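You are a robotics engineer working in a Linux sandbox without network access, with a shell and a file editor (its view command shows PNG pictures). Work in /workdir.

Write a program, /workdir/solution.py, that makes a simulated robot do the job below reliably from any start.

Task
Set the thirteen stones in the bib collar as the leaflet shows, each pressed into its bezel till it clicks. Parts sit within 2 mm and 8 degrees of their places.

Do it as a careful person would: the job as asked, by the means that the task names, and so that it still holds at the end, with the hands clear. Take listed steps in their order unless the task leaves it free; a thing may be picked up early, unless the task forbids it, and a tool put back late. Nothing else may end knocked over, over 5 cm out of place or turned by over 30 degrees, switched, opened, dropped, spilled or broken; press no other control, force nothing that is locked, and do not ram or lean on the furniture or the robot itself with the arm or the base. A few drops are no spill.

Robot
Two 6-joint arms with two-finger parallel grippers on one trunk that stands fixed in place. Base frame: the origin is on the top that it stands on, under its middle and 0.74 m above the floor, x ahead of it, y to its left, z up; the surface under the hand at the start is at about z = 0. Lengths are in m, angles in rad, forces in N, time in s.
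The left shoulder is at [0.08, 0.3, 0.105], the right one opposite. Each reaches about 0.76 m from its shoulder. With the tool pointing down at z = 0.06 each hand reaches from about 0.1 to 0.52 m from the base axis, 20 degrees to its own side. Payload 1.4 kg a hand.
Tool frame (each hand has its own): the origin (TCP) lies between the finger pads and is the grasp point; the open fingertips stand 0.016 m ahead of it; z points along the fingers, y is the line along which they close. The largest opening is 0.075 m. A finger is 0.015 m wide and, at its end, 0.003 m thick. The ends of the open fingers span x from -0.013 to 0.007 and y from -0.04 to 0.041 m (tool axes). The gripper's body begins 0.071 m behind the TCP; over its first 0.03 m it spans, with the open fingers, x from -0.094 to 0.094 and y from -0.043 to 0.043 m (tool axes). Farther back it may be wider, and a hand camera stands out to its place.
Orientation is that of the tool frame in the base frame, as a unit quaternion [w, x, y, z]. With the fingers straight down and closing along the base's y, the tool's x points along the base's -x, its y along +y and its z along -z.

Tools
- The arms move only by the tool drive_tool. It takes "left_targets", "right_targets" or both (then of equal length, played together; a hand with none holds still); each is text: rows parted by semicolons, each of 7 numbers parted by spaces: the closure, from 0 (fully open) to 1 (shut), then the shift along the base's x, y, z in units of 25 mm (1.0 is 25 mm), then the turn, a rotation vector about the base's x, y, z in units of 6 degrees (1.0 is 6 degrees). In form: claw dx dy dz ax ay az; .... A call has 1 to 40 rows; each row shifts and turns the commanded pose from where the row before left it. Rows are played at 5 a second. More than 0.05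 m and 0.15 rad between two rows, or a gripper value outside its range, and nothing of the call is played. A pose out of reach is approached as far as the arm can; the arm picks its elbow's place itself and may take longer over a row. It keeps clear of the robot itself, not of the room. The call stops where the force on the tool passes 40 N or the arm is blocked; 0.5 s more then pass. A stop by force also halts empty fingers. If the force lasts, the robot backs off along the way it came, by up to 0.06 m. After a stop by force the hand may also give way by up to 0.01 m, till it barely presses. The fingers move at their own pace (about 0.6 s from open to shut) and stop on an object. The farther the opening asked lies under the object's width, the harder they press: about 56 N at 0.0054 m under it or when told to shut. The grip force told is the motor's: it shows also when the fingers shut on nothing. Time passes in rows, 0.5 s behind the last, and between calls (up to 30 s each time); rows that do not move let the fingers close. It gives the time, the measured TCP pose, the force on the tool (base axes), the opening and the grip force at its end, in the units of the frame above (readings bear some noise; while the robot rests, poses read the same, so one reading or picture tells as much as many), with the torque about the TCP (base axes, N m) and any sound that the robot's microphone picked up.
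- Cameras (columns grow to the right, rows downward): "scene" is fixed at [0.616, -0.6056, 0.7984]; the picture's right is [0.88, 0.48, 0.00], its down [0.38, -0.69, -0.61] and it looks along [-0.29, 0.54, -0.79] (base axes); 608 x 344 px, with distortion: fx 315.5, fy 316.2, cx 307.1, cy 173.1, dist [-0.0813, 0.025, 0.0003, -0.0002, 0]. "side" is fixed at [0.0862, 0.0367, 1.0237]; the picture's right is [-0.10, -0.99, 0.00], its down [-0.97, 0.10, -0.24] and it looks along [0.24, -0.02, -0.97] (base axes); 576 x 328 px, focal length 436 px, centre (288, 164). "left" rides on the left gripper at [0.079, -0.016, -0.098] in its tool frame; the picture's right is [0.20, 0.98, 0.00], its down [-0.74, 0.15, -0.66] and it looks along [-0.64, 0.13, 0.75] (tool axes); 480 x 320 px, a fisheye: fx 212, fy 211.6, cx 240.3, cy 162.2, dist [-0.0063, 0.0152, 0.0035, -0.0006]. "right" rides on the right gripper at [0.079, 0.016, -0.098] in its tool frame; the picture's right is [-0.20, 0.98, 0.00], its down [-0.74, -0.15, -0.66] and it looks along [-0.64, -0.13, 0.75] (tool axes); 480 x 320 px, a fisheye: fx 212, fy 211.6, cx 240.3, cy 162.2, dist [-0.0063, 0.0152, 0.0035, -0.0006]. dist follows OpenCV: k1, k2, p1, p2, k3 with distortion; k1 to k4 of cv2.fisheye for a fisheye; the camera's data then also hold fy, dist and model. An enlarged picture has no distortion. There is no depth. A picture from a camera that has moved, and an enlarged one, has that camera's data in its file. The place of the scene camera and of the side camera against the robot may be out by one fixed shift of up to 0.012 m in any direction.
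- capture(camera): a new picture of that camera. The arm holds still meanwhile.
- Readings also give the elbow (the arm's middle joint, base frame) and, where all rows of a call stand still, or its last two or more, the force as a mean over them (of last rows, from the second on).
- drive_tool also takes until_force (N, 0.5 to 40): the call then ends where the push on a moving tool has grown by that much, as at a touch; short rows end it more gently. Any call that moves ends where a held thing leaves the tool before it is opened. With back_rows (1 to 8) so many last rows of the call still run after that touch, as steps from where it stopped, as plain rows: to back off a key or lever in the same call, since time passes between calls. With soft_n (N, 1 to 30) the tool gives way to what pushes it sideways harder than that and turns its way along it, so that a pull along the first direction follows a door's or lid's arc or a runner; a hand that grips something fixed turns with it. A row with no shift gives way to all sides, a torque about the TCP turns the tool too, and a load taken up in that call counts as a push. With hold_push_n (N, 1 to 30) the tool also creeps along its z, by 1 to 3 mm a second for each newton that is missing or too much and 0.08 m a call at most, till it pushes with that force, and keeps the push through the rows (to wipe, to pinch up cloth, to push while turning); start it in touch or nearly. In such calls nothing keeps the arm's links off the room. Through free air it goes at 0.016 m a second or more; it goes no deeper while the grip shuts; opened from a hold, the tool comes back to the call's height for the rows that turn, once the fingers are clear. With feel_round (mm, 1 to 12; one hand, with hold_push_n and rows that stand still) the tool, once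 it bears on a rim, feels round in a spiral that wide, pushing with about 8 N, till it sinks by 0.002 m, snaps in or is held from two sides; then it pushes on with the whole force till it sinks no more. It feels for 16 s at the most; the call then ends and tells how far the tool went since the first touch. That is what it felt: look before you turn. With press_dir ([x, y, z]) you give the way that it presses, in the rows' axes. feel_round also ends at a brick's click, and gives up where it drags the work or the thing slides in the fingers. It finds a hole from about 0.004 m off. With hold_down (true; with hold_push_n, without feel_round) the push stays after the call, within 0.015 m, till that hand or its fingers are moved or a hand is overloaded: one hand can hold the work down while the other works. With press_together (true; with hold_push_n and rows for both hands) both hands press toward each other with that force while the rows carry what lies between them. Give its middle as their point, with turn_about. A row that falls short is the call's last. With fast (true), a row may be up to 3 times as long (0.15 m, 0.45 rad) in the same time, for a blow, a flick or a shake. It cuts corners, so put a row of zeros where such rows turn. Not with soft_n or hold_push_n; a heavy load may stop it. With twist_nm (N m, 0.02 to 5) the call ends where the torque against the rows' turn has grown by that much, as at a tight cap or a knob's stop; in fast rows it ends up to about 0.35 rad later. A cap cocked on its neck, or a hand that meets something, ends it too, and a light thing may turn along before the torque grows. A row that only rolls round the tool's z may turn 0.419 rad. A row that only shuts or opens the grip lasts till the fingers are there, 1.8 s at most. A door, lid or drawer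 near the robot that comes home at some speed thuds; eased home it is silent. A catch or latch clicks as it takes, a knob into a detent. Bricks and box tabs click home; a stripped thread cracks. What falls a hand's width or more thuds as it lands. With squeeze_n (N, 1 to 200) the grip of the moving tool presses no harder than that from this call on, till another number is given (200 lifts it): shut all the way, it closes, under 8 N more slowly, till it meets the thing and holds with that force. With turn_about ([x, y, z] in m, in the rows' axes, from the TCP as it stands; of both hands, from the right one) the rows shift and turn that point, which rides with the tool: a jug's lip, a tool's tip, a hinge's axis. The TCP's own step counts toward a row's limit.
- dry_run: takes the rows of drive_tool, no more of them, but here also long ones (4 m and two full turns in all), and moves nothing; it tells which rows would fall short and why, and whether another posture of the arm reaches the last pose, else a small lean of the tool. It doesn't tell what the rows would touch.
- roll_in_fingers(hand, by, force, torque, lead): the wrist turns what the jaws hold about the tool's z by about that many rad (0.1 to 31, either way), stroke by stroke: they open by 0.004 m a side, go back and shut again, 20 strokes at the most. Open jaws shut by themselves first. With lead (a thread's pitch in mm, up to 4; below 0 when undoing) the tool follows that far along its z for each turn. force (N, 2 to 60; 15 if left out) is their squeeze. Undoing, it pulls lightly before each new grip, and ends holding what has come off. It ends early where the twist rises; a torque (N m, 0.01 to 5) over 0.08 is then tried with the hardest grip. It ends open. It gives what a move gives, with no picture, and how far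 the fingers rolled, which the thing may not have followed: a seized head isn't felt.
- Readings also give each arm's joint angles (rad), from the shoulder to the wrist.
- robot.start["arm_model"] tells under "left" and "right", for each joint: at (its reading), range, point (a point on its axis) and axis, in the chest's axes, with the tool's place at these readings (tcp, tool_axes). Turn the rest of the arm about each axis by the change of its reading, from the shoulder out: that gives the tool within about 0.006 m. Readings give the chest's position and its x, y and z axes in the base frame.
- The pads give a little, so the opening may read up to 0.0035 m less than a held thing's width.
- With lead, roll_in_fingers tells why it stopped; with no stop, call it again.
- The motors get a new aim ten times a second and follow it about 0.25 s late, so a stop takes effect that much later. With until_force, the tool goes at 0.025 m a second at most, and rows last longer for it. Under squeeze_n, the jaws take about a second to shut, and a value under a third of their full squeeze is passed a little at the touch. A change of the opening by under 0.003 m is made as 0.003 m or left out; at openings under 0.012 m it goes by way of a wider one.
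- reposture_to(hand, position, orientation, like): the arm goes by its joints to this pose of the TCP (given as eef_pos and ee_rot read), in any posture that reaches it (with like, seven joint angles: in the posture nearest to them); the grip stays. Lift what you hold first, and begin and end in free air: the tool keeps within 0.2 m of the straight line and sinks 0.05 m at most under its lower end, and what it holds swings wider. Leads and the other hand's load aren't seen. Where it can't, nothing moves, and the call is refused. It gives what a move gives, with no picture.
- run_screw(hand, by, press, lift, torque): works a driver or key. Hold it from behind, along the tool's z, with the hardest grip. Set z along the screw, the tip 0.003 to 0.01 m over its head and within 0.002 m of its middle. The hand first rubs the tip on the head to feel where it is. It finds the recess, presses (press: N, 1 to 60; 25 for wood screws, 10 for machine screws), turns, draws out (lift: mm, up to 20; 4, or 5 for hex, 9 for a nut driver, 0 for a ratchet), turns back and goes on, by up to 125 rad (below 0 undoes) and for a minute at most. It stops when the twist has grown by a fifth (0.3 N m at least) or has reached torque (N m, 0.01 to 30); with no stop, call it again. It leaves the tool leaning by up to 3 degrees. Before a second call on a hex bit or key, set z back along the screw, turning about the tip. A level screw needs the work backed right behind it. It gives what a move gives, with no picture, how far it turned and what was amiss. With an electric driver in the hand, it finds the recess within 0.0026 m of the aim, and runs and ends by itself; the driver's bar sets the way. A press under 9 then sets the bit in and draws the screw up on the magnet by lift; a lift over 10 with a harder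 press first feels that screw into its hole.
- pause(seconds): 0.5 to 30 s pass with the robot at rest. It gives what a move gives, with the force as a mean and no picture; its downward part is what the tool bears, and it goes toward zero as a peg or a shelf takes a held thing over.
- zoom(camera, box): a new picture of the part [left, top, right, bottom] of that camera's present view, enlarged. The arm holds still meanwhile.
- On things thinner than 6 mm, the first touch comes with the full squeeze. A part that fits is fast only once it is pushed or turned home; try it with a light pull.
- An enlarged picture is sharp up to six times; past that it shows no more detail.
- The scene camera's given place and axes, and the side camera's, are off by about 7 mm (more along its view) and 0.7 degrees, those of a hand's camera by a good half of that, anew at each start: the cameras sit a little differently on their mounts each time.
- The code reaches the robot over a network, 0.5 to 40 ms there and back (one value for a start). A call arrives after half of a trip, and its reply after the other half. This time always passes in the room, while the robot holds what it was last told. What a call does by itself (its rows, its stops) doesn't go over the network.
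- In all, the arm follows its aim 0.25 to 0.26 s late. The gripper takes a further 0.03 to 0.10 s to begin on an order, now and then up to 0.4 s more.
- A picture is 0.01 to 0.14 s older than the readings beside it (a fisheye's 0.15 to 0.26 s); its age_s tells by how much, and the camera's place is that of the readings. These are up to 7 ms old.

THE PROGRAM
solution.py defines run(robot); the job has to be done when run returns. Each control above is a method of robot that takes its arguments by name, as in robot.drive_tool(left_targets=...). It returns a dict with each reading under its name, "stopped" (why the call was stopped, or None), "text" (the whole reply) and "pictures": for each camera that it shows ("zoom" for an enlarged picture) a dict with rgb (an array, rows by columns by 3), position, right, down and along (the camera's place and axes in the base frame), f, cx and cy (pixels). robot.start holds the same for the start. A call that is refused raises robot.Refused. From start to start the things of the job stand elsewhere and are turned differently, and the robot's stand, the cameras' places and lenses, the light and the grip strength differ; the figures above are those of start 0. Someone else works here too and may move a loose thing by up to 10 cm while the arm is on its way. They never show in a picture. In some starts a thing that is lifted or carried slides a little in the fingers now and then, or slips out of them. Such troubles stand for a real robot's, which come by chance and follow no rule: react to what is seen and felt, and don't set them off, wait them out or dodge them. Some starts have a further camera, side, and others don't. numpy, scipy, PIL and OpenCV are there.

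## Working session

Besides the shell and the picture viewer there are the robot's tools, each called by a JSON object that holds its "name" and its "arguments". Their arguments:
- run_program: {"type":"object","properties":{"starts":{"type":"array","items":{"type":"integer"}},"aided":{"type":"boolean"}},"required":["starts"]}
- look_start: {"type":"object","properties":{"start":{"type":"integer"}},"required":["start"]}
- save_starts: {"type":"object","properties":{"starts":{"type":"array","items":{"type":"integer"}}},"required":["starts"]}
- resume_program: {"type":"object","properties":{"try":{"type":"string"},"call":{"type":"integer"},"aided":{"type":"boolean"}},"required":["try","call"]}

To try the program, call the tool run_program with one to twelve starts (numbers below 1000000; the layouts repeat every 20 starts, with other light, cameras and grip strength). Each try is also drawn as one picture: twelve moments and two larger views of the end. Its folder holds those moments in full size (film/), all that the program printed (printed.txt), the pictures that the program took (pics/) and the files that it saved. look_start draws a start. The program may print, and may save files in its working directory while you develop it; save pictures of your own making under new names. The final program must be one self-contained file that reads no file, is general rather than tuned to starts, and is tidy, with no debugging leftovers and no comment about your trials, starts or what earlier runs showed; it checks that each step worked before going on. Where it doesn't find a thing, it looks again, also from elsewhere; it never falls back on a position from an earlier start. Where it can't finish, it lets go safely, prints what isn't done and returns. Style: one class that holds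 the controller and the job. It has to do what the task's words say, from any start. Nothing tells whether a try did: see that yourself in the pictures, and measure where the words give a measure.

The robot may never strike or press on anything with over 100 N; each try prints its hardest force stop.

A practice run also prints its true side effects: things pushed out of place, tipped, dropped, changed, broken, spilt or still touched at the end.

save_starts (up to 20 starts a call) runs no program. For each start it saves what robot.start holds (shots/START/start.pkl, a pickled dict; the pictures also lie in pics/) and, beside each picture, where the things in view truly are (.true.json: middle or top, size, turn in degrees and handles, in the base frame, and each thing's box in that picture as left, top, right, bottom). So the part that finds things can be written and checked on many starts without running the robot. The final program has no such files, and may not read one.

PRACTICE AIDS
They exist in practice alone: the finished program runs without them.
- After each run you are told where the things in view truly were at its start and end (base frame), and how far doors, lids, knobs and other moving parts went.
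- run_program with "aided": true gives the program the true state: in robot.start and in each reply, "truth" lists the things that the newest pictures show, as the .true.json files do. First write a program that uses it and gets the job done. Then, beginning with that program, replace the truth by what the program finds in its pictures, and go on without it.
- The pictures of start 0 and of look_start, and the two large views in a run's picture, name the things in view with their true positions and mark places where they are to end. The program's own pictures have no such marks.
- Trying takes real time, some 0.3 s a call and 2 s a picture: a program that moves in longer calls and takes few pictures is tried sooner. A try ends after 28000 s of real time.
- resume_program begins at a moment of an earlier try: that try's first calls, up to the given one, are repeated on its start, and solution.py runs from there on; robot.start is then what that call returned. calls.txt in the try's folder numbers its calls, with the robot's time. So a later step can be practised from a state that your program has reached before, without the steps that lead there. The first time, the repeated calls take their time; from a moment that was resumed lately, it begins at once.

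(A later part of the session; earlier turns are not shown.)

```bash
cd /workdir; cat src/10_head* src/20_parts* src/25_arm* src/30_pics*
```

```text
"""Set the thirteen stones in the bib collar, in the order of the leaflet.

Both arms are first calibrated by their hand cameras, on their own fingertips and on the collar's
bezels. Each stone is then measured by its outline, turned face up or handed on if need be, brought
over its bezel by sight and pressed until the microphone hears it snap.
"""
import heapq
import itertools
import re
from types import SimpleNamespace as Record

import cv2
import numpy as np
from numpy.linalg import inv, norm
from scipy.optimize import least_squares
from scipy.spatial.transform import Rotation

MM = 0.001
DEG = np.pi / 180
UP = np.array([0.0, 0.0, 1.0])
LEVEL = np.array([1.0, 1.0, 0.0])


# ---------------------------------------------------------------- geometry

def turn(vectors):
    vectors = np.asarray(vectors, float)
    return Rotation.from_rotvec(vectors.reshape(-1, 3)).as_matrix().reshape(vectors.shape + (3,))


def turn_about(axis, angles):
    return turn(np.multiply.outer(angles, np.eye(3)["xyz".index(axis)]))


def turn_vector(rots):
    return Rotation.from_matrix(rots.reshape(-1, 3, 3)).as_rotvec().reshape(rots.shape[:-1])


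def pose(rot=np.eye(3), pos=np.zeros(3)):
    rot, pos = np.asarray(rot, float), np.asarray(pos, float)
    result = np.zeros(np.broadcast_shapes(rot.shape[:-2], pos.shape[:-1]) + (4, 4))
    result[..., :3, :3], result[..., :3, 3], result[..., 3, 3] = rot, pos, 1
    return result


def rot_of(frames):
    return frames[..., :3, :3]


def pos_of(frames):
    return frames[..., :3, 3]


def yaw_of(frames):
    return np.arctan2(frames[..., 1, 0], frames[..., 0, 0])


def tilt_of(frames):
    return np.arccos(np.clip(frames[..., 2, 2], -1, 1))


def placed(frames, points):
    return points @ rot_of(frames).swapaxes(-1, -2) + frames[..., None, :3, 3]


def nudged(frames, shift, twist=np.zeros(3)):
    """Frames shifted, and turned about their own origins, along the outer axes."""
    return pose(turn(twist) @ rot_of(frames), pos_of(frames) + shift)


def gap(a, b):
    """The shift and twist that nudge frames a onto frames b."""
    twist = turn_vector(rot_of(b) @ rot_of(a).swapaxes(-1, -2))
    return np.concatenate([pos_of(b) - pos_of(a), twist], -1)


def tool_rot(yaw, tilt):
    """Fingers down with the camera behind them; a positive tilt lowers the camera's side."""
    return turn_about("z", yaw) @ turn_about("y", np.pi - tilt)


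def unit(v):
    return v / (norm(v, axis=-1, keepdims=True) + 1e-12)


def circle(angles):
    return np.stack([np.cos(angles), np.sin(angles)], -1)


def lifted(points, z):
    return np.c_[points, np.broadcast_to(z, len(points))]


def eased(count):
    return 0.5 - 0.5 * np.cos(np.arange(1, count + 1) * np.pi / count)


def combinations(*values):
    return [grid.ravel() for grid in np.meshgrid(*values, indexing="ij")]


def along_outline(corners, count):
    """Evenly spread points on an anticlockwise polygon and its outward normals there.

    Columns after the first two are carried along."""
    edges = np.roll(corners, -1, 0) - corners
    lengths = norm(edges[:, :2], axis=1) + 1e-12
    ends = np.cumsum(lengths)
    at = (np.arange(count) + 0.5) * ends[-1] / count
    i = np.searchsorted(ends, at)
    ways = edges[i] / lengths[i, None]
    return corners[i] + edges[i] - ways * (ends[i] - at)[:, None], np.c_[ways[:, 1], -ways[:, 0]]


def grown(corners, by):
    """An anticlockwise polygon with every side moved outward."""
    ways = unit(np.roll(corners, -1, 0) - corners)
    after = np.c_[ways[:, 1], -ways[:, 0]]
    before = np.roll(after, 1, 0)
    return corners + by * (before + after) / (1 + (before * after).sum(1))[:, None]


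# ---------------------------------------------------------------- the parts
# Collar frame: origin on the table under the middle of the neck ring, x from the bib to the ring.

MAT_Z = 12 * MM
BIB_Z = 15 * MM
BEZEL_Z = 19 * MM
BEZEL_WALL = 2.1 * MM
STONE_HEIGHT = 12 * MM
SEATED_Z = 21 * MM
UNCLICKED_Z = 22 * MM

OUTLINES = {
    "round": 8 * MM * circle(np.arange(32) * np.pi / 16),
    "oval": MM * circle(np.arange(32) * np.pi / 16) * [11.5, 8.0],
    "square": MM * np.array([(8, -5.7), (8, 5.7), (5.7, 8), (-5.7, 8),
                             (-8, 5.7), (-8, -5.7), (-5.7, -8), (5.7, -8)]),
    "hexagon": 11.2 * MM * circle((30 + 60 * np.arange(6)) * DEG),
    "drop": MM * np.vstack([[(17.6, -1.2), (17.6, 1.2)], 10.5 * circle(np.linspace(57, 303, 23) * DEG)]),
}
SYMMETRY = {"round": 24, "oval": 2, "square": 4, "hexagon": 6, "drop": 1}
RADII = {shape: norm(outline, axis=1).max() for shape, outline in OUTLINES.items()}

# Log-colour of the stones and of mat and table: (red against blue, green against both).
COLOURS = {"red": (0.96, -0.45), "yellow": (1.15, 0.43), "green": (-0.33, 0.72), "teal": (-0.7, 0.45),
           "blue": (-0.82, -0.05), "purple": (-0.13, -0.66), "white": (0.04, 0.005)}
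BACKGROUND = np.array([0.27, 0.035])


def stone_body(shape):
    """A stone's corners about its middle: foot, wall, and a flat-topped crown or a dome."""
    faceted = shape in ("square", "hexagon")
    outline = grown(OUTLINES[shape], -0.22 * MM * (shape in ("round", "drop")))
    inset, chamfer = (1.3, 0.9) if faceted else (0.55, 0.55)
    crown = [(1.0, 0.56)] if faceted else circle(DEG * np.array([22, 45, 68, 87]))[:, ::-1]**0.9
    rings = [lifted(grown(outline, -inset * MM), -6 * MM), lifted(outline, (chamfer - 6) * MM)]
    return np.vstack(rings + [lifted(outline * scale, (2 + 4 * rise) * MM) for rise, scale in [(0, 1), *crown]])


BODIES = {shape: stone_body(shape) for shape in OUTLINES}


def rest_height(shape, frames):
    """How high a stone's middle stands above its lowest point."""
    return -(frames[..., 2, :3] @ BODIES[shape].T).min(-1)


def bezel(shape, colour, radius, angle):
    at = radius * MM * np.array([-np.cos(angle * DEG), np.sin(angle * DEG)])
    return Record(key=(radius, angle), shape=shape, colour=colour, at=at, rim=grown(OUTLINES[shape], BEZEL_WALL) + at)


LEAFLET_STEPS = [
    [bezel("round", "teal", 82, angle) for angle in (66, 22, -22, -66)],
    [bezel("round", "yellow", 82, 0), bezel("round", "red", 82, 44), bezel("round", "red", 82, -44)],
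    [bezel("square", "blue", 113, 34), bezel("square", "blue", 113, -34)],
    [bezel("oval", "white", 116, 17), bezel("oval", "white", 116, -17)],
    [bezel("drop", "green", 149.4, 0), bezel("hexagon", "purple", 112, 0)],
]
BEZELS = [b for step in LEAFLET_STEPS for b in step]
SHAPES = {b.colour: b.shape for b in BEZELS}
BIB_SIDE = MM * np.array([(-14, 70), (-31, 89), (-57, 87.5), (-100, 83), (-163, 12), (-169, 0)])
BIB = np.vstack([BIB_SIDE, BIB_SIDE[-2::-1] * [1, -1], 65.5 * MM * circle(np.linspace(258, 102, 15) * DEG)])

NECK_RADIUS = 68 * MM
BIB_MIDDLE = np.array([-0.1, 0.0, BEZEL_Z])

# Board frame: origin on the table under its middle, x toward the leaflet, which leans back before a wall.
BOARD = np.array([0.15, 0.34])
BOARD_UNDER_COLLAR = pose(pos=[-0.0605, 0, 0])
LEAFLET_FOOT = 0.16
LEAFLET_SLOPE = 1.7
LEAFLET_TOP = 0.275
LEAFLET_REACH = 0.28
BACK_WALL = 0.35


# ---------------------------------------------------------------- the arms

FULL_OPENING = 75 * MM
TIP_Z = 17.3 * MM
STIFFNESS = np.array([80.0, 80.0, 80.0, 10.0, 10.0, 10.0])
LEAST_ELBOW = 38 * DEG  # any straighter, and the joints' friction reads as a large force

# How far an arm stays behind its command: each joint's sag, each joint's friction, and a shift of the tool.
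LAG = np.r_[np.zeros(6), DEG * np.array([0.15, 0.65, 0.3, 0.22, 0.22, 0.22]), np.zeros(3)]
LAG_SPREAD = np.r_[DEG * np.array([0.05, 0.25, 0.2, 0.15, 0.05, 0.05]), 0.5 * LAG[6:12], [1.5 * MM] * 3]
LAG_NOISE = np.array([0.8 * MM, 0.8 * MM, 1.3 * MM] + [0.2 * DEG] * 3)
CALIBRATION_SPREAD = np.r_[DEG * np.array([0.5, 1.0, 1.0, 4.0, 2.5, 3.0]), [0.03] * 3,
                           DEG * np.array([0.5, 0.8, 3.0]), [0.3 * DEG] * 3, [3 * MM] * 3]


def read_pose(reply, side):
    w, x, y, z = reply[side + "_ee_rot"]
    return pose(Rotation.from_quat([x, y, z, w]).as_matrix(), reply[side + "_eef_pos"])


def new_arm(start, side):
    """An arm's chain of joints, its camera, and room for their calibration."""
    model = start["arm_model"][side]
    used = norm(model["axis"], axis=1) > 0.5
    chest = pose(np.transpose(start["chest axes"]), start["chest position"])
    tool = pose(Rotation.from_matrix(np.transpose(model["tool_axes"])).as_matrix(), model["tcp"])
    lens = as_view(start["pictures"][side])
    mount = inv(read_pose(start, side)) @ lens.pose
    points = placed(chest, np.array(model["point"])[used])
    return Record(side=side, inward=-np.sign(points[0, 1]), used=used, points=points,
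                  axes=unit(np.array(model["axis"])[used] @ rot_of(chest).T), tool=chest @ tool,
                  start=np.array(model["at"])[used], limits=np.array(model["range"])[used],
                  lens=lens, told_mount=mount, mount=mount, errors=np.zeros(18), sightings=[],
                  bias=np.zeros(3), pairs=[], command=read_pose(start, side), aim=None, in_step=False,
                  lag=LAG, lag_doubt=np.diag(LAG_SPREAD**2), stops=np.full(6, np.inf),
                  opening=FULL_OPENING, held=None, shunned=[], way_back=[])


def learn_bias(arm, camera):
    """The told tool position is off by a fixed shift and the told camera is not: tell the two apart."""
    arm.pairs.append((rot_of(arm.reading), pos_of(camera) - pos_of(arm.reading) - arm.bias))
    matrix = np.vstack([np.c_[rot, -np.eye(3)] for rot, _ in arm.pairs] + [0.15 * np.eye(6)[3:]])
    solution = np.linalg.lstsq(matrix, np.hstack([shift for _, shift in arm.pairs] + [np.zeros(3)]), rcond=None)[0]
    arm.told_mount, arm.bias = pose(rot_of(arm.told_mount), solution[:3]), solution[3:]
    arm.reading = camera @ inv(arm.told_mount)


def chain(arm, joints):
    """Tool poses and Jacobians as the motors have them."""
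    rots = turn(arm.axes * (joints - arm.start)[..., None])
    links = pose(rots, arm.points - (rots @ arm.points[..., None])[..., 0])
    frame, frames = np.eye(4), []
    for i in range(6):
        frame = frame @ links[..., i, :, :]
        frames.append(frame)
    frames = np.stack(frames, -3)
    tool = frame @ arm.tool
    axes = (rot_of(frames) @ arm.axes[..., None])[..., 0]
    levers = pos_of(tool)[..., None, :] - placed(frames, arm.points[:, None])[..., 0, :]
    return tool, np.concatenate([np.cross(axes, levers), axes], -1).swapaxes(-1, -2)


def joint_lag(arm, ways):
    return arm.lag[:6] + arm.lag[6:12] * ways


def learn_lag(arm, ways):
    """Refine the arm's lag from where it came to rest in free air, its joints having last turned these ways.

    A rest far from the expected one shows that the robot holds another command than it is thought to."""
    if arm.joints[3] > 70 * DEG and arm.aim[3] - arm.joints[3] > 1.5 * DEG:
        arm.stops[3] = arm.joints[3] - 0.7 * DEG
        return
    jacobian = chain(arm, arm.joints)[1]
    terms = np.c_[jacobian, jacobian * ways, np.eye(6)[:, :3]]
    surprise = gap(arm.reading, arm.command) - terms @ arm.lag
    arm.in_step = norm(surprise[:3]) < 9 * MM and norm(surprise[3:]) < 1.5 * DEG
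    noise = LAG_NOISE**2 * max(1, np.mean((surprise / LAG_NOISE)**2) / 2)
    gain = arm.lag_doubt @ terms.T @ inv(terms @ arm.lag_doubt @ terms.T + np.diag(noise))
    arm.lag = arm.lag + gain @ surprise
    arm.lag_doubt = arm.lag_doubt - gain @ terms @ arm.lag_doubt + np.diag((0.03 * LAG_SPREAD)**2)


def base_error(arm, errors):
    rot = turn(errors[9:12])
    return pose(rot, arm.points[0] - rot @ arm.points[0] + errors[6:9])


def tool_pose(arm, joints, errors=None):
    """Where the tool truly is at these joint readings."""
    errors = arm.errors if errors is None else errors
    return base_error(arm, errors) @ chain(arm, joints + errors[:6])[0] @ pose(pos=errors[15:])


def camera_mount(arm, errors=None):
    """The camera's true pose on the tool; a turn of the mount leaves the fingertips where they are seen."""
    twist = turn((arm.errors if errors is None else errors)[12:15])
    return pose(twist, TIP_Z * (UP - twist @ UP)) @ arm.mount


def solve_chain(arm, goals, joints, low, high, rounds=14):
    """Joint angles for the goals; at a joint's end the place is kept and the tool leans."""
    weights = np.array([1, 1, 1, 0.03, 0.03, 0.03])
    for _ in range(rounds):
        tool, jacobian = chain(arm, joints)
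        miss, jacobian = (gap(tool, goals) * weights)[..., None], jacobian * weights[:, None]
        for _ in range(2):
            back = jacobian.swapaxes(-1, -2)
            step = np.linalg.solve(back @ jacobian + 1e-6 * np.eye(6), back @ miss)[..., 0]
            stuck = ((joints <= low) & (step < 0)) | ((joints >= high) & (step > 0))
            jacobian = jacobian * ~stuck[..., None, :]
        joints = np.clip(joints + step * 0.5 / np.maximum(0.5, np.abs(step).max(-1, keepdims=True)), low, high)
    return joints


def joints_read(arm, told, near):
    return solve_chain(arm, told, near, -np.inf, np.inf, 4)


def joints_for(arm, goals, near=None):
    """Joint readings that truly bring the tool to the goals, and whether they reach them."""
    offsets = arm.errors[:6]
    low = arm.limits[:, 0] + np.maximum(offsets, 0) + 2.5 * DEG
    low[2] = LEAST_ELBOW
    high = np.minimum(arm.limits[:, 1] + np.minimum(offsets, 0) - 2.5 * DEG, arm.stops + offsets)
    if near is None:
        outward = pos_of(goals) - arm.points[0]
        bearing = np.arctan2(outward[..., 1], outward[..., 0])
        roll = (np.arctan2(-goals[..., 0, 1], goals[..., 1, 1]) - bearing + np.pi) % (2 * np.pi) - np.pi
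        near = (arm.start + np.multiply.outer(bearing * arm.axes[0, 2] - arm.start[0], np.eye(6)[0])
                + np.multiply.outer(roll * np.sign(arm.axes[5, 2]) - arm.start[5], np.eye(6)[5]))
    ends = inv(base_error(arm, arm.errors)) @ goals @ pose(pos=-arm.errors[15:])
    joints = solve_chain(arm, ends, np.clip(near, low, high), low, high)
    miss = gap(tool_pose(arm, joints - offsets), goals)
    return joints - offsets, (norm(miss[..., :3], axis=-1) < 0.5 * MM) & (norm(miss[..., 3:], axis=-1) < 0.7 * DEG)


def column(arm):
    """Where the arm's first axis stands."""
    return arm.points[0, :2] + arm.errors[6:8]


def upright_posture(arm, bearing, radius, height):
    """Joint readings with the fingers straight down, at a bearing toward the other arm's side."""
    place = np.r_[column(arm) + radius * circle(bearing * arm.inward), height]
    return joints_for(arm, pose(tool_rot(bearing * arm.inward, 0.0), place))[0]


def calibrate(arm):
    """Fit the joints' zeros, the base's place and the hand's seat to sightings of the collar.

    Gives each sighting's misfit in millimetres."""
    joints, cameras = map(np.array, zip(*arm.sightings))
    tools = cameras @ inv(arm.mount)

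    def misses(errors):
        seen = tool_pose(arm, joints, errors) @ camera_mount(arm, errors) @ inv(arm.mount)
        return gap(seen, tools) / ([0.7 * MM, 0.7 * MM, 0.5 * MM] + [0.17 * DEG] * 3)

    def misfit(errors):
        miss = misses(errors).ravel()
        return np.r_[miss / (1 + (miss / 3)**2)**0.25, errors / CALIBRATION_SPREAD]
    arm.errors = least_squares(misfit, arm.errors, x_scale=CALIBRATION_SPREAD).x
    return 0.7 * norm(misses(arm.errors)[:, :3], axis=1)


def finger(z_top):
    """Corners of a finger's end up to a height, with y measured outward from its pad."""
    thickness = np.interp(z_top, [-7, 16], [6.2, 2.6])
    back = np.interp(z_top, [-7, 16], [-26, -5])
    return MM * np.array([(x, y, z) for z, t, xs in ((16, 2.6, (6, -5)), (z_top, thickness, (6.3, back)))
                          for x in xs for y in (0, t)])


def both_fingers(points, opening):
    return [(points + [0, opening / 2, 0]) * [1, side, 1] for side in (1, -1)]


def hand_underside(width, play):
    """Points under the hand, its fingers taking up the room from a width to some play on either side."""
    levels = [TIP_Z / MM, 15, 12, 9, 6, 2, -2, -8, -15, -23, -30, -37, -39.5, -42, -44]
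    z, across, out = combinations(levels, [0, 0.5, 1], [0, 0.5, 1])
    back = np.interp(z, [-44, -37, -23, 16], [-100, -70, -42, -8.5])
    thickness = np.interp(z, [-44, -7, 16], [22, 6.2, 2.6]) + play / MM
    fingers = MM * np.c_[7.5 + (back - 7.5) * across, thickness * out, np.where(z < -20, z + 5, z)]
    rail = np.transpose(combinations([-105, -45, 15], np.linspace(-55, 55, 7), [-59]))
    camera = [(x, y, z) for x, z in ((87, -90), (98, -107)) for y in np.linspace(-35, 35, 8)]
    return np.vstack(both_fingers(fingers, width) + [MM * rail, MM * np.array(camera)])


def hand_corners(opening):
    """A few points that outline the underside of the hand."""
    finger_line = MM * np.array([(6, 3, 17.3), (-5, 3, 17.3), (-42, 12, -23), (-70, 20, -37), (-100, 22, -44)])
    body = [(x, y, z) for x, z, half in ((15, -62, 55), (-45, -62, 55), (-105, -62, 55), (-110, -130, 30),
                                         (85, -92, 30), (96, -109, 30)) for y in (-half, half)]
    return np.vstack(both_fingers(finger_line, opening) + [TIP_Z * UP, MM * np.array(body)])


def crowding(arm, joints):
    """How near the hand comes to the arm's own column and the robot's mast, as a cost; infinite if too near."""
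    points = placed(chain(arm, joints)[0], hand_corners(FULL_OPENING))[..., :2]
    nearest = np.minimum(norm(points - arm.points[0, :2], axis=-1), norm(points, axis=-1)).min(-1)
    return np.where(joints[..., 1] < -55 * DEG, np.inf, np.interp(nearest, [0.015, 0.09], [1, 0], left=np.inf))


def strain(arm, places):
    """How awkward places are for an arm with its fingers straight down."""
    distances = norm(places[..., :2] - column(arm), axis=-1)
    return np.interp(distances, [0.1, 0.2, 0.3, 0.42, 0.46, 0.5, 1.0], [2, 0.2, 0, 0.1, 0.6, 2, 7])


# ---------------------------------------------------------------- pictures

def as_view(picture):
    axes = np.array([picture["right"], picture["down"], picture["along"]]).T
    return Record(rgb=np.asarray(picture["rgb"], np.float32), model=picture.get("model"),
                  pose=pose(Rotation.from_matrix(axes).as_matrix(), picture["position"]),
                  focal=np.array([picture["f"], picture.get("fy", picture["f"])], float),
                  centre=np.array([picture["cx"], picture["cy"]], float),
                  dist=np.array(picture.get("dist", np.zeros(4)), float))


def posed(view, camera):
    return Record(**{**vars(view), "pose": camera})


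def project(view, points):
    local = (points - pos_of(view.pose)) @ rot_of(view.pose)
    k = view.dist
    if view.model == "fisheye":
        off = np.hypot(local[..., :1], local[..., 1:2]) + 1e-12
        t = np.arctan2(off, local[..., 2:])
        flat = local[..., :2] / off * t * (1 + k[0] * t**2 + k[1] * t**4 + k[2] * t**6 + k[3] * t**8)
    else:
        flat = local[..., :2] / np.maximum(local[..., 2:], 1e-4)
        if view.model:
            r2 = np.minimum((flat**2).sum(-1, keepdims=True), 4.0)
            flat = flat * (1 + k[0] * r2 + k[1] * r2**2)
    return flat * view.focal + view.centre


def sample(image, pixels):
    """Image values at pixel places; NaN outside the picture."""
    at = np.clip(pixels, -1e4, 1e4).astype(np.float32)
    return cv2.remap(image, at[..., 0], at[..., 1], cv2.INTER_LINEAR, borderValue=(np.nan,) * 4)


def blurred(image, sigma):
    return cv2.GaussianBlur(image, (0, 0), sigma)


def blueness(rgb):
    return np.log((rgb[..., 2] + 8) / (rgb[..., 0] + 8))


def chroma(rgb):
    red, green, blue = np.moveaxis(np.log(rgb + 8), -1, 0)
    return np.stack([(red - blue) / 2**0.5, (2 * green - red - blue) / 6**0.5], -1)


def hull_mask(shape, outlines):
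    """One over the convex hull of each set of pixels, zero elsewhere."""
    mask = np.zeros(shape[:2], np.uint8)
    for pixels in outlines:
        hull = cv2.convexHull(np.round(16 * np.clip(pixels, -1e4, 1e4)).astype(np.int32))
        cv2.fillConvexPoly(mask, hull, 255, cv2.LINE_AA, 4)
    return mask.astype(np.float32) / 255


def without(view, solids):
    """The view with NaN where these convex solids hide it."""
    hidden = hull_mask(view.rgb.shape, [project(view, points) for points in solids]) > 0
    return Record(**{**vars(view), "rgb": np.where(hidden[..., None], np.float32(np.nan), view.rgb)})


def peak_offsets(scores, places, heights):
    """Where in each row the score is best, refined on the heights, and the height there."""
    k = np.clip(scores.argmax(1), 1, len(places) - 2)
    rows = np.arange(len(scores))
    a, b, c = heights[rows, k - 1], heights[rows, k], heights[rows, k + 1]
    shift = np.clip(0.5 * (a - c) / np.minimum(a - 2 * b + c, -1e-6), -1, 1)
    return places[k] + shift * (places[1] - places[0]), b


def best_match(scores):
    """Row and column, between whole cells, of the highest score."""
    i, j = np.unravel_index(scores.argmax(), scores.shape)
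    lines = scores[None, :, j], scores[None, i]
    return np.array([peak_offsets(line, np.arange(line.size), line)[0][0] for line in lines])


def plane_grid(x_range, y_range, cell, z):
    xs, ys = np.arange(*x_range, cell), np.arange(*y_range, cell)
    return np.stack([*np.meshgrid(xs, ys, indexing="ij"), np.full((len(xs), len(ys)), z)], -1)


def painted(grid, polygons):
    """A mask over a plane grid, from (polygon, value) pairs."""
    cell = grid[1, 0, 0] - grid[0, 0, 0]
    mask = np.zeros(grid.shape[:2], np.uint8)
    for polygon, value in polygons:
        corners = np.round((polygon - grid[0, 0, :2])[:, ::-1] / cell * 16).astype(np.int32)
        cv2.fillPoly(mask, [corners], 255 * value, cv2.LINE_AA, 4)
    return mask.astype(np.float32) / 255


def plane_blueness(view, grid):
    plane = sample(blueness(blurred(view.rgb, 0.7)), project(view, grid))
    seen = np.isfinite(plane)
    if seen.sum() < 100:
        return np.zeros_like(plane)
    return np.clip(np.where(seen, plane - np.median(plane[seen]), 0), -0.5, 0.9).astype(np.float32)


def finger_cover(opening):
    """Convex solids, in the tool frame, that cover the fingers and the gripper's body with some margin."""
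    stem = np.array([(x, y, z) for z, t, xs in ((-7, 6.2, (7, -26)), (-44, 24, (9, -100)), (-70, 30, (9, -100)))
                     for x in xs for y in (0, t)])
    margin = 0.7 * MM * np.transpose(combinations([-1, 1], [-1, 1], [-1, 1]))
    parts = [(part[:, None] + margin).reshape(-1, 3) for part in (finger(-7), MM * stem)]
    body = MM * np.transpose(combinations([-105, 15], [-60, 60], [-62, -75]))
    return [solid for part in parts for solid in both_fingers(part, opening)] + [body]


def fit_fingertips(views, opening):
    """The camera's pose on the tool, from the open fingertips before several backgrounds; None if they don't show."""
    view, rgbs = views[0], np.array([blurred(v.rgb, 0.7) for v in views])
    darkness = np.percentile(blueness(rgbs) - np.log(rgbs[..., 0] + 30), 30, axis=0).astype(np.float32)
    tips = np.vstack(both_fingers(MM * np.array([[6, 1.3, 16]]), opening))
    for reach in (45, 8, 4):
        drawn = hull_mask(darkness.shape, [project(view, f) for f in both_fingers(finger(-7), opening)])
        found = project(view, tips)
        for tip in found:
            u, v = np.round(tip).astype(int)
            wide = 2 * reach + 41
            scores = cv2.matchTemplate(cv2.getRectSubPix(darkness, (wide, wide), (int(u), int(v + 10))),
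                                       blurred(cv2.getRectSubPix(drawn, (41, 41), (int(u), int(v + 10))), 1.0),
                                       cv2.TM_CCOEFF_NORMED)
            if scores.max() < 0.75:
                return None
            tip += best_match(scores)[::-1] - reach
        fit = least_squares(lambda x: (project(posed(view, nudged(view.pose, x)), tips) - found).ravel(),
                            np.zeros(3), x_scale=MM)
        view = posed(view, nudged(view.pose, fit.x))
    return view.pose if np.abs(fit.fun).max() < 4 else None
```

```bash
cd /workdir; cat src/40_collar* src/45_stone* src/50_grasp*
```

```text
# ---------------------------------------------------------------- seeing the collar

def collar_pattern(grid, yaw=0.0):
    rot = turn_about("z", yaw)[:2, :2]
    return painted(grid, [(BIB @ rot.T, 1)] + [(b.rim @ rot.T, 0) for b in BEZELS])


def search_collar(view):
    """How well, and at what pose, the collar matches best anywhere before the robot."""
    cell = 3 * MM
    grid = plane_grid((-0.05, 0.85), (-0.6, 0.6), cell, BEZEL_Z)
    plane = plane_blueness(view, grid)
    patch = plane_grid((-0.12, 0.12), (-0.12, 0.12), cell, 0)
    blank = cv2.blur(plane**2, patch.shape[:2], anchor=(0, 0)) < 0.005
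    best = (-1.0, None)
    for yaw in np.arange(-180, 180, 5) * DEG:
        rot = turn_about("z", yaw)
        middle = rot @ BIB_MIDDLE
        scores = cv2.matchTemplate(plane, blurred(collar_pattern(patch + middle, yaw), 0.7), cv2.TM_CCOEFF_NORMED)
        scores[blank[:len(scores), :scores.shape[1]]] = 0
        i, j = np.unravel_index(scores.argmax(), scores.shape)
        if scores[i, j] > best[0]:
            best = (scores[i, j], pose(rot, (grid[i, j] - patch[0, 0] - middle) * LEVEL))
    return best


def shifted_view(view, x):
    return posed(view, nudged(view.pose, x[:3], x[3:]))


def rough_collar_fit(view, slack):
    """Correct a camera pose (collar frame) that is out by up to some centimetres."""
    cell, pad, half, near = 1 * MM, 45, 18, 9
    grid = plane_grid((-0.235, 0.055), (-0.155, 0.155), cell, BEZEL_Z)
    plane = plane_blueness(view, grid)
    pattern = blurred(collar_pattern(grid), 1.0)
    scores = cv2.matchTemplate(plane, pattern[pad:-pad, pad:-pad], cv2.TM_CCOEFF_NORMED)
    shift = np.round(best_match(scores)).astype(int) - pad
    start = np.r_[-shift * cell, 0, 0, 0, 0]
    places, pixels = [], []
    for b in BEZELS:
        i, j = np.round((b.at - grid[0, 0, :2]) / cell).astype(int)
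        u, v = i + shift[0] - near, j + shift[1] - near
        window = plane[max(u - half, 0):u + half + 2 * near + 1, max(v - half, 0):v + half + 2 * near + 1]
        if window.shape != (2 * (half + near) + 1,) * 2:
            continue
        scores = cv2.matchTemplate(window, pattern[i - half:i + half + 1, j - half:j + half + 1], cv2.TM_CCOEFF_NORMED)
        if scores.max() > 0.55:
            places.append(grid[i, j])
            pixels.append(project(view, grid[u, v] + np.r_[best_match(scores) * cell, 0]))
    if len(places) < 3:
        return shifted_view(view, start)
    places, pixels = np.array(places), np.array(pixels)
    scale = view.focal[0] * MM / norm(places - pos_of(view.pose), axis=1)[:, None]

    def misfit(x):
        miss = (project(shifted_view(view, x), places) - pixels) / scale
        return np.r_[(miss / (1 + miss**2)**0.25).ravel(), x / slack]
    return shifted_view(view, least_squares(misfit, start, x_scale=0.02).x)


def image_normals(view, points, normals):
    """Pixel places of points on a level outline, and the unit directions across it, outward."""
    pixels = project(view, points)
    ways = unit(project(view, points + 0.1 * MM * np.cross(UP, normals)) - pixels)
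    across = np.c_[-ways[:, 1], ways[:, 0]]
    return pixels, across * np.sign(((project(view, points + 0.1 * MM * normals) - pixels) * across).sum(1))[:, None]


def fine_collar_fit(view, expected, slack, filled):
    """Fit a camera pose (collar frame) to the bezels' rims; gives it and the share of rim points found."""
    points, normals = map(np.vstack, zip(*(along_outline(b.rim, 36) for b in BEZELS)))
    facing = (unit(pos_of(view.pose)[:2] - points) * normals).sum(1)
    usable = ~np.repeat([b.key in filled for b in BEZELS], 36) | (facing > 0.1)
    points, normals = lifted(points[usable], BEZEL_Z), lifted(normals[usable], 0)
    rgb = blurred(view.rgb, 0.7)
    cloth = sample(rgb, project(view, points + 3 * MM * normals)[None])[0]
    cloth = cloth[np.isfinite(cloth).all(1)]
    if len(cloth) < 30:
        return view.pose, 0.0
    ratio = np.percentile(cloth[:, :2].mean(1) / (cloth[:, 2] + 1), 35)
    gold = rgb[..., :2].mean(2) - ratio * rgb[..., 2]
    x, view = gap(expected, view.pose), posed(view, expected)
    for reach in (3.0, 1.5, 0.8, 0.5):
        now = shifted_view(view, x)
        pixels, across = image_normals(now, points, normals)
        per_mm = norm(project(now, points + MM * now.pose[:3, 0]) - pixels, axis=1)
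        step = np.maximum(0.1 * per_mm, 0.5)
        span = int(np.clip(reach * np.median(per_mm / step), 3, 30))
        places = np.arange(-span - 3, span + 10)
        profile = sample(gold, pixels[:, None] + (across * step[:, None])[:, None] * places[:, None])
        inside = np.isfinite(profile).all(1)
        profile = np.nan_to_num(profile)
        drop = np.maximum(profile[:, 1:-11] - profile[:, 5:-7], 0)
        beyond = np.maximum(profile[:, 8:-4], profile[:, 12:]).clip(0)
        score = drop / (drop + 30) - 0.8 * beyond / (beyond + 30)
        around = np.abs(np.arange(2 * span + 1) - score.argmax(1)[:, None]) <= 2
        offsets, _ = peak_offsets(np.where(around, drop, -1), places[3:-9], drop)
        good = inside & (score.max(1) > 0.15)
        if good.sum() < 25:
            return now.pose, 0.0
        targets = pixels + across * (offsets * step)[:, None]

        def misfit(y):
            miss = ((project(shifted_view(view, y), points[good]) - targets[good]) * across[good]).sum(1)
            miss = miss / (3 * reach * step[good])
            return np.r_[np.sign(miss) * np.sqrt(np.log1p(miss**2)), y / slack]
        result = least_squares(misfit, x, x_scale=0.02, max_nfev=12)
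        x = result.x
    return shifted_view(view, x).pose, (np.abs(result.fun[:-6]) < 1.0).sum() / max(inside.sum(), 60)



# ---------------------------------------------------------------- seeing a stone

CLOSE_CELL = 0.15 * MM
CLOSE_SIZE = 384
VIEW_SLACK = 1 * MM
HEIGHT_SLACK = 3 * MM
SURE = 1.25
EDGE_WAYS = circle(np.arange(24) * 15 * DEG)


def close_up(view, target, colour):
    """A view straight at the target at a fixed scale, with a map of the stone's edges for each direction."""
    ahead = target - pos_of(view.pose)
    right = unit(np.cross(view.pose[:3, 1], ahead))
    rot = np.c_[right, np.cross(unit(ahead), right), unit(ahead)]
    across = (np.arange(CLOSE_SIZE) - CLOSE_SIZE / 2) * CLOSE_CELL
    rgb = sample(view.rgb, project(view, target + across[:, None] * rot[:, 0] + across[:, None, None] * rot[:, 1]))
    return Record(rgb=rgb, pose=pose(rot, pos_of(view.pose)), focal=np.full(2, norm(ahead) / CLOSE_CELL),
                  centre=np.full(2, CLOSE_SIZE / 2), model=None, dist=None, edges=edge_maps(rgb, colour))


def edge_maps(rgb, colour):
    """From 0 to 1: a sharp edge, or one with the stone's colour behind it. NaN where nothing is seen."""
    unseen = np.isnan(rgb[..., 0])
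    hidden = cv2.dilate(unseen.astype(np.uint8), np.ones((5, 5), np.uint8)) > 0
    filler = blurred(np.nan_to_num(rgb), 3) / (blurred(np.float32(~unseen), 3)[..., None] + 1e-4)
    rgb = np.where(unseen[..., None], filler, rgb)
    light = np.log(rgb.mean(2) + 15)
    tint = chroma(rgb) @ np.float32(unit(COLOURS[colour] - BACKGROUND))
    sharp_worth, tint_worth, tint_floor = (1.0, 0.6, 0.005) if colour == "white" else (0.6, 1.0, 0.025)
    cells = np.stack(np.meshgrid(*[np.arange(-10, 11)] * 2), -1)
    maps = []
    for way in EDGE_WAYS:
        out, along = cells @ way, cells @ [-way[1], way[0]]
        kernels = [out * np.exp(-0.5 * (out / width)**2 - 0.5 * (along / 3.5)**2) for width in (0.9, 1.3, 2.4)]
        fine, middle, broad = (kernel / (kernel * out).sum() for kernel in kernels)
        across = np.uint8((np.abs(out) < 4.5) & (np.abs(along) < 0.7))

        def ridge(slope, floor):
            return slope**2 / (slope**2 + floor**2) * (slope / (cv2.dilate(slope, across) + 1e-9))**4
        sharp = np.abs(cv2.filter2D(light, -1, fine - broad))
        grain = np.median(np.r_[sharp[::4, ::4][~hidden[::4, ::4]], 0.0])
        maps.append(np.maximum(sharp_worth * ridge(sharp, 3 * grain + 0.001),
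                               tint_worth * ridge(cv2.filter2D(tint, -1, -middle).clip(0), tint_floor)))
    return np.where(hidden, np.nan, maps).astype(np.float32)


def stone_edges(view, shape, stone, count):
    """Pixels along a stone's outline and its foot's rim, if that shows; their normals and their places in space."""
    corners = placed(stone, BODIES[shape])
    marks = np.c_[project(view, corners), corners]
    parts = [(marks, count)]
    if unit(pos_of(view.pose) - pos_of(stone)) @ stone[:3, 2] < -0.3:
        parts.append((marks[:len(OUTLINES[shape])], count // 2))
    found = [along_outline(part[cv2.convexHull(np.float32(part[:, :2]), returnPoints=False)[:, 0]], n) for part, n in parts]
    marks, normals = map(np.vstack, zip(*found))
    facing = np.round(np.arctan2(normals[:, 1], normals[:, 0]) / (15 * DEG)).astype(int) % len(EDGE_WAYS)
    return marks[:, :2], normals, facing, marks[:, 2:]


def edge_profiles(close, pixels, normals, facing, places):
    at = np.clip(pixels[:, None] + normals[:, None] * places[:, None], 0, CLOSE_SIZE - 1)
    at[..., 1] += CLOSE_SIZE * facing[:, None]
    return sample(close.edges.reshape(-1, CLOSE_SIZE), at)


def foot_roughness(close, shape, stone):
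    """How unevenly lit the place of a stone's flat foot is; infinite where that can't be seen."""
    inside = hull_mask(close.rgb.shape, [project(close, placed(stone, lifted(0.78 * OUTLINES[shape], -6 * MM)))]) > 0.5
    light = np.log(blurred(close.rgb.mean(2), 2) + 15)
    rows, columns = np.nonzero(inside & np.isfinite(light))
    if unit(pos_of(close.pose) - pos_of(stone)) @ stone[:3, 2] > -0.3 or len(rows) < 500:
        return np.inf
    slope, values = np.c_[rows, columns, np.ones(len(rows))], light[rows, columns]
    return np.std(values - slope @ np.linalg.lstsq(slope, values, rcond=None)[0])


def edge_support(closes, shape, stones):
    """How well the edges in sight bear out a stone's poses, one for each view."""
    scores = []
    for close, stone in zip(closes, stones):
        pixels, normals, facing, _ = stone_edges(close, shape, stone, 72)
        scores.append(edge_profiles(close, pixels, normals, facing, np.arange(-1.5, 2, 0.5)).max(1)[:72])
    scores = np.hstack(scores)
    return np.nansum(scores) / max(np.isfinite(scores).sum(), 20)


def refine_stone(closes, shape, places, expected, slack):
    """Fit a stone's pose to its edges, from a place for each view, within a slack (6 x 6) of the expected pose.

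    All views but the last may be out a little. Gives the pose as each view has it, and its support."""
    count = len(closes)
    stone, shifts = pose(rot_of(expected), places[-1]), places - places[-1]
    for reach in (6, 6, 4, 3, 2.5):
        size = 3 + 3 * count
        prior = np.eye(size) / VIEW_SLACK
        prior[:6, :6] = inv(slack)
        rows, wanted = [prior], [-prior @ np.r_[gap(expected, stone), shifts[:-1].ravel()]]
        for i, close in enumerate(closes):
            now = nudged(stone, shifts[i])
            pixels, normals, facing, points = stone_edges(close, shape, now, 72)
            steps = np.arange(-reach - 1, reach + 1.1, 0.5)
            profiles = np.nan_to_num(edge_profiles(close, pixels, normals, facing, steps))
            offsets, heights = peak_offsets(profiles * np.exp(-0.5 * (steps / reach)**2), steps, profiles)
            weights = heights / np.hypot(1, 2 * offsets / reach) / (0.2 * reach)
            rays = points - pos_of(close.pose)
            depths = rays @ close.pose[:3, 2]
            across = normals @ rot_of(close.pose)[:, :2].T
            across -= np.outer((across * rays).sum(1) / depths, close.pose[:3, 2])
            across *= (weights * close.focal[0] / depths)[:, None] / 3
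            block = np.zeros((len(points), size + 3))
            block[:, :3], block[:, 3:6] = across, np.cross(points - pos_of(now), across)
            block[:, 6 + 3 * i:9 + 3 * i] = across
            rows.append(block[:, :size])
            wanted.append(weights * offsets / 3)
        step = np.linalg.lstsq(np.vstack(rows), np.hstack(wanted), rcond=None)[0]
        stone = nudged(stone, step[:3], step[3:6])
        shifts[:-1] += step[6:].reshape(-1, 3)
    stones = nudged(stone, shifts)
    return stones, edge_support(closes, shape, stones)


def resting_turns(shape):
    """Orientations to try: face up and face down in fine steps, on a side or leaning in coarse ones."""
    full = 360 / SYMMETRY[shape]
    flat = combinations([0], [0, 180], np.arange(0, full, 15 if shape == "round" else 6))
    other = combinations(np.arange(0, 360, 18), [25, 48, 70, 90, 112, 135, 157], np.arange(0, full, 15))
    heading, tilt, spin = DEG * np.hstack([flat, other])
    return turn_about("z", heading) @ turn_about("y", tilt) @ turn_about("z", spin)


def search_outlines(close, shape, stones, reach=30, penalty=0.0):
    """For each pose, its outline's best match nearby in the view, and the ray to where that is."""
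    maps = [blurred(cv2.dilate(m, np.ones((5, 5), np.uint8)), 2)[1::3, 1::3] for m in np.nan_to_num(close.edges, nan=0.25)]
    maps = np.pad(np.uint8(255 * np.array(maps)), [(0, 0), (reach, reach), (reach, reach)])
    windows = np.lib.stride_tricks.sliding_window_view(maps, (2 * reach + 1,) * 2, (1, 2))
    scores, shifts = [], []
    for stone in stones:
        pixels, _, facing, _ = stone_edges(close, shape, stone, 40)
        cells = np.clip(pixels[:40] / 3, 0, CLOSE_SIZE // 3 - 1).astype(int)
        match = windows[facing[:40], cells[:, 1], cells[:, 0]].sum(0, dtype=np.uint16) / (255 * 40) - penalty
        scores.append(match.max())
        shifts.append(np.unravel_index(match.argmax(), match.shape)[::-1])
    moved = pos_of(stones) + 3 * CLOSE_CELL * (np.array(shifts) - reach) @ rot_of(close.pose)[:, :2].T
    return np.array(scores), unit(moved - pos_of(close.pose))


def fit_stone(closes, shape, place, floor, may_lean):
    """How well a stone that rests on a floor near a place explains the views, and its pose."""
    rots = resting_turns(shape)
    heights = floor + rest_height(shape, rots)
    stones = pose(rots, np.c_[np.tile(place[:2], (len(rots), 1)), heights])
    matches = [search_outlines(close, shape, stones) for close in closes]
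    across = [np.eye(3) - rays[:, :, None] * rays[:, None] for _, rays in matches]
    pull = (VIEW_SLACK / HEIGHT_SLACK)**2 * np.outer(UP, UP)
    aims = sum(a @ pos_of(close.pose) for a, close in zip(across, closes)) + pos_of(stones) @ pull
    middles = np.linalg.solve(sum(across) + pull, aims[..., None])[..., 0]
    misses = np.array([(a @ (middles - pos_of(close.pose))[..., None])[..., 0] for a, close in zip(across, closes)])
    scores = np.mean([s for s, _ in matches], 0) - 0.05 * (norm(misses, axis=-1).sum(0) / (4 * MM))**2
    flat = np.abs(rots[:, 2, 2]) > 0.999
    picks = [np.where(rots[:, 2, 2] * way > 0.999, scores, -9).argmax() for way in (1, -1)]
    for _ in range(5):
        picks.append(np.where(flat, -9, scores).argmax())
        scores[rots[:, :, 2] @ rots[picks[-1], :, 2] > 0.93] = -9
    fits = []
    for i in picks:
        lean = 0.002 if flat[i] else 0.15
        slack = np.diag([0.01, 0.01, HEIGHT_SLACK, lean, lean, 0.15])
        stones, worth = refine_stone(closes, shape, middles[i] - misses[:, i], pose(rots[i], middles[i]), slack)
        roughness = min(foot_roughness(close, shape, stone) for close, stone in zip(closes, stones))
        if np.isfinite(roughness):
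            worth += 0.09 * np.clip(1.5 * np.log2(0.017 / roughness), -1, 1)
        if not flat[i]:
            worth -= 0.03 if may_lean or tilt_of(stones[-1]) > 80 * DEG else 0.1
        worth -= 0.01 * ((stones[-1, 2, 3] - rest_height(shape, stones[-1]) - floor) / HEIGHT_SLACK)**2
        fits.append((worth, stones[-1]))
    return max(fits, key=lambda fit: fit[0])


def track_stone(close, shape, stone, slack, reach):
    """Find a stone again near a pose, within a slack (6 x 6) and a reach in the picture; gives pose and support."""
    cells = int(reach / (3 * CLOSE_CELL))
    shifts = 3 * CLOSE_CELL * np.stack(np.meshgrid(*[np.arange(-cells, cells + 1)] * 2), -1)
    across = rot_of(close.pose)[:, :2].T @ slack[:3, :3]
    ray = search_outlines(close, shape, stone[None], cells, 0.02 * (shifts @ inv(across @ across.T) * shifts).sum(-1))[1][0]
    lens, weights = pos_of(close.pose), inv(slack[:3, :3])
    depth = (weights @ ray) @ (weights @ (pos_of(stone) - lens)) / norm(weights @ ray)**2
    stones, support = refine_stone([close], shape, (lens + depth * ray)[None], stone, slack)
    return stones[0], support


def spot_stones(view, middle, radius):
    """Colour, place and score of patches of a stone's colour; they score over one if they stand out all round."""
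    cell, ring = 1.5 * MM, 13
    span = np.array([-1, 1]) * (radius + ring * cell)
    grid = plane_grid(middle[0] + span, middle[1] + span, cell, MAT_Z)
    tint = blurred(chroma(sample(blurred(view.rgb, 1.5), project(view, grid))), 1.7)
    known = np.array(list(COLOURS.values()))
    lengths = norm(known - BACKGROUND, axis=1)
    likeness = np.nan_to_num(1 - norm(tint[..., None, :] - known, axis=-1) / np.maximum(lengths, 0.4), nan=-1)
    kinds = likeness.argmax(-1)
    steps = np.round(ring * circle(np.arange(12) * np.pi / 6)).astype(int)
    lifts = np.array([((tint - np.roll(tint, step, (0, 1))) * unit(known - BACKGROUND)[kinds]).sum(-1) for step in steps])
    contrast = np.where(np.isfinite(lifts).sum(0) > 7, np.sort(lifts, axis=0)[1] / lengths[kinds], 0)
    least = np.array([0.35 if colour == "white" else 0.55 for colour in COLOURS])[kinds]
    scores = (likeness.max(-1) > least) * (likeness.max(-1) + contrast.clip(0, 1))
    scores = blurred(np.float32(scores), 1.0)
    peaks = (scores > 0.55) & (scores == cv2.dilate(scores, np.ones((17, 17), np.uint8)))
    return [(list(COLOURS)[kinds[i, j]], grid[i, j], scores[i, j]) for i, j in np.argwhere(peaks[ring:-ring, ring:-ring]) + ring]


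# ---------------------------------------------------------------- holding a stone

HOVER = 24 * MM
RUN_UP = 12 * MM
PLAY = 5 * MM
EMPTY_WIDTH = 6 * MM
SEATING_GRIP = 4.3 * MM
SEATING_TILTS = DEG * np.array([-6, 0, 6, 12])
TILTS = DEG * np.array([-28, -24, -18, -10, 0, 10, 20, 30, 38, 44, 50])

# Directions in which the fingers may close on a stone, in degrees, and how poor a hold each gives.
CLOSINGS = {
    "round": [(angle, 0) for angle in range(0, 180, 15)],
    "oval": [(90, 0), (0, 0.5)],
    "square": [(0, 0), (90, 0), (45, 0.6), (135, 0.6)],
    "hexagon": [(angle, 0.6 * (angle % 60 > 0)) for angle in range(0, 180, 30)],
    "drop": [(90, 0), (75, 0.1), (105, 0.1), (62, 0.3), (118, 0.3), (0, 0.8)],
}


def pinches(shape, stone):
    """The level pinches of a stone: tool yaw, flaw, width, and the middle and top of what the pads touch."""
    if abs(stone[2, 2]) > 0.97:
        angles, flaws = np.transpose(CLOSINGS[shape])
        ways = lifted(circle(angles * DEG), 0) @ rot_of(stone).T
    else:
        skews = DEG * np.array([0, -15, 15, -35, 35])
        ways, flaws = turn_about("z", skews) @ np.cross(UP, stone[:3, 2]), 0.5 + 2 * np.abs(skews)
    corners = placed(stone, BODIES[shape])
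    for way, flaw in zip(unit(np.vstack([ways, -ways]) * LEVEL), np.tile(flaws, 2)):
        along = corners @ way
        sides = corners[along > along.max() - 0.3 * MM], corners[along < along.min() + 0.3 * MM]
        middle = np.mean([side.mean(0) for side in sides], axis=0)
        top = np.r_[middle[:2], np.mean([side[:, 2].max() for side in sides])]
        yield Record(yaw=np.arctan2(-way[0], way[1]), flaw=flaw, width=np.ptp(along), middle=middle, top=top)


def bite(tools, pinch):
    """How far inside the pads' edges the stone is gripped."""
    x, _, z = np.moveaxis(placed(inv(tools), np.linspace(pinch.middle, pinch.top, 5)), -1, 0)
    sideways = np.minimum(6 * MM - x, x + 5 * MM + 0.9 * (TIP_Z - z))
    return np.minimum(TIP_Z - z, 1.3 * sideways).max(-1)


def work_left(tilts):
    """What remains to be done about a stone that is let go at these tilts."""
    return np.interp(tilts / DEG, [0, 30, 45, 58, 76, 90, 103, 112, 180], [0, 0.6, 2.5, 7, 4.6, 4, 4.5, 9, 10])


def release_tilts(hold):
    """The tool's tilts at which to set a held stone down, best first, and what each leaves to do."""
    left = work_left(tilt_of(tool_rot(0.0, TILTS) @ rot_of(hold))) + 0.3 * np.abs(TILTS)
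    order = left.argsort()[:3]
    return TILTS[order], left[order]
```

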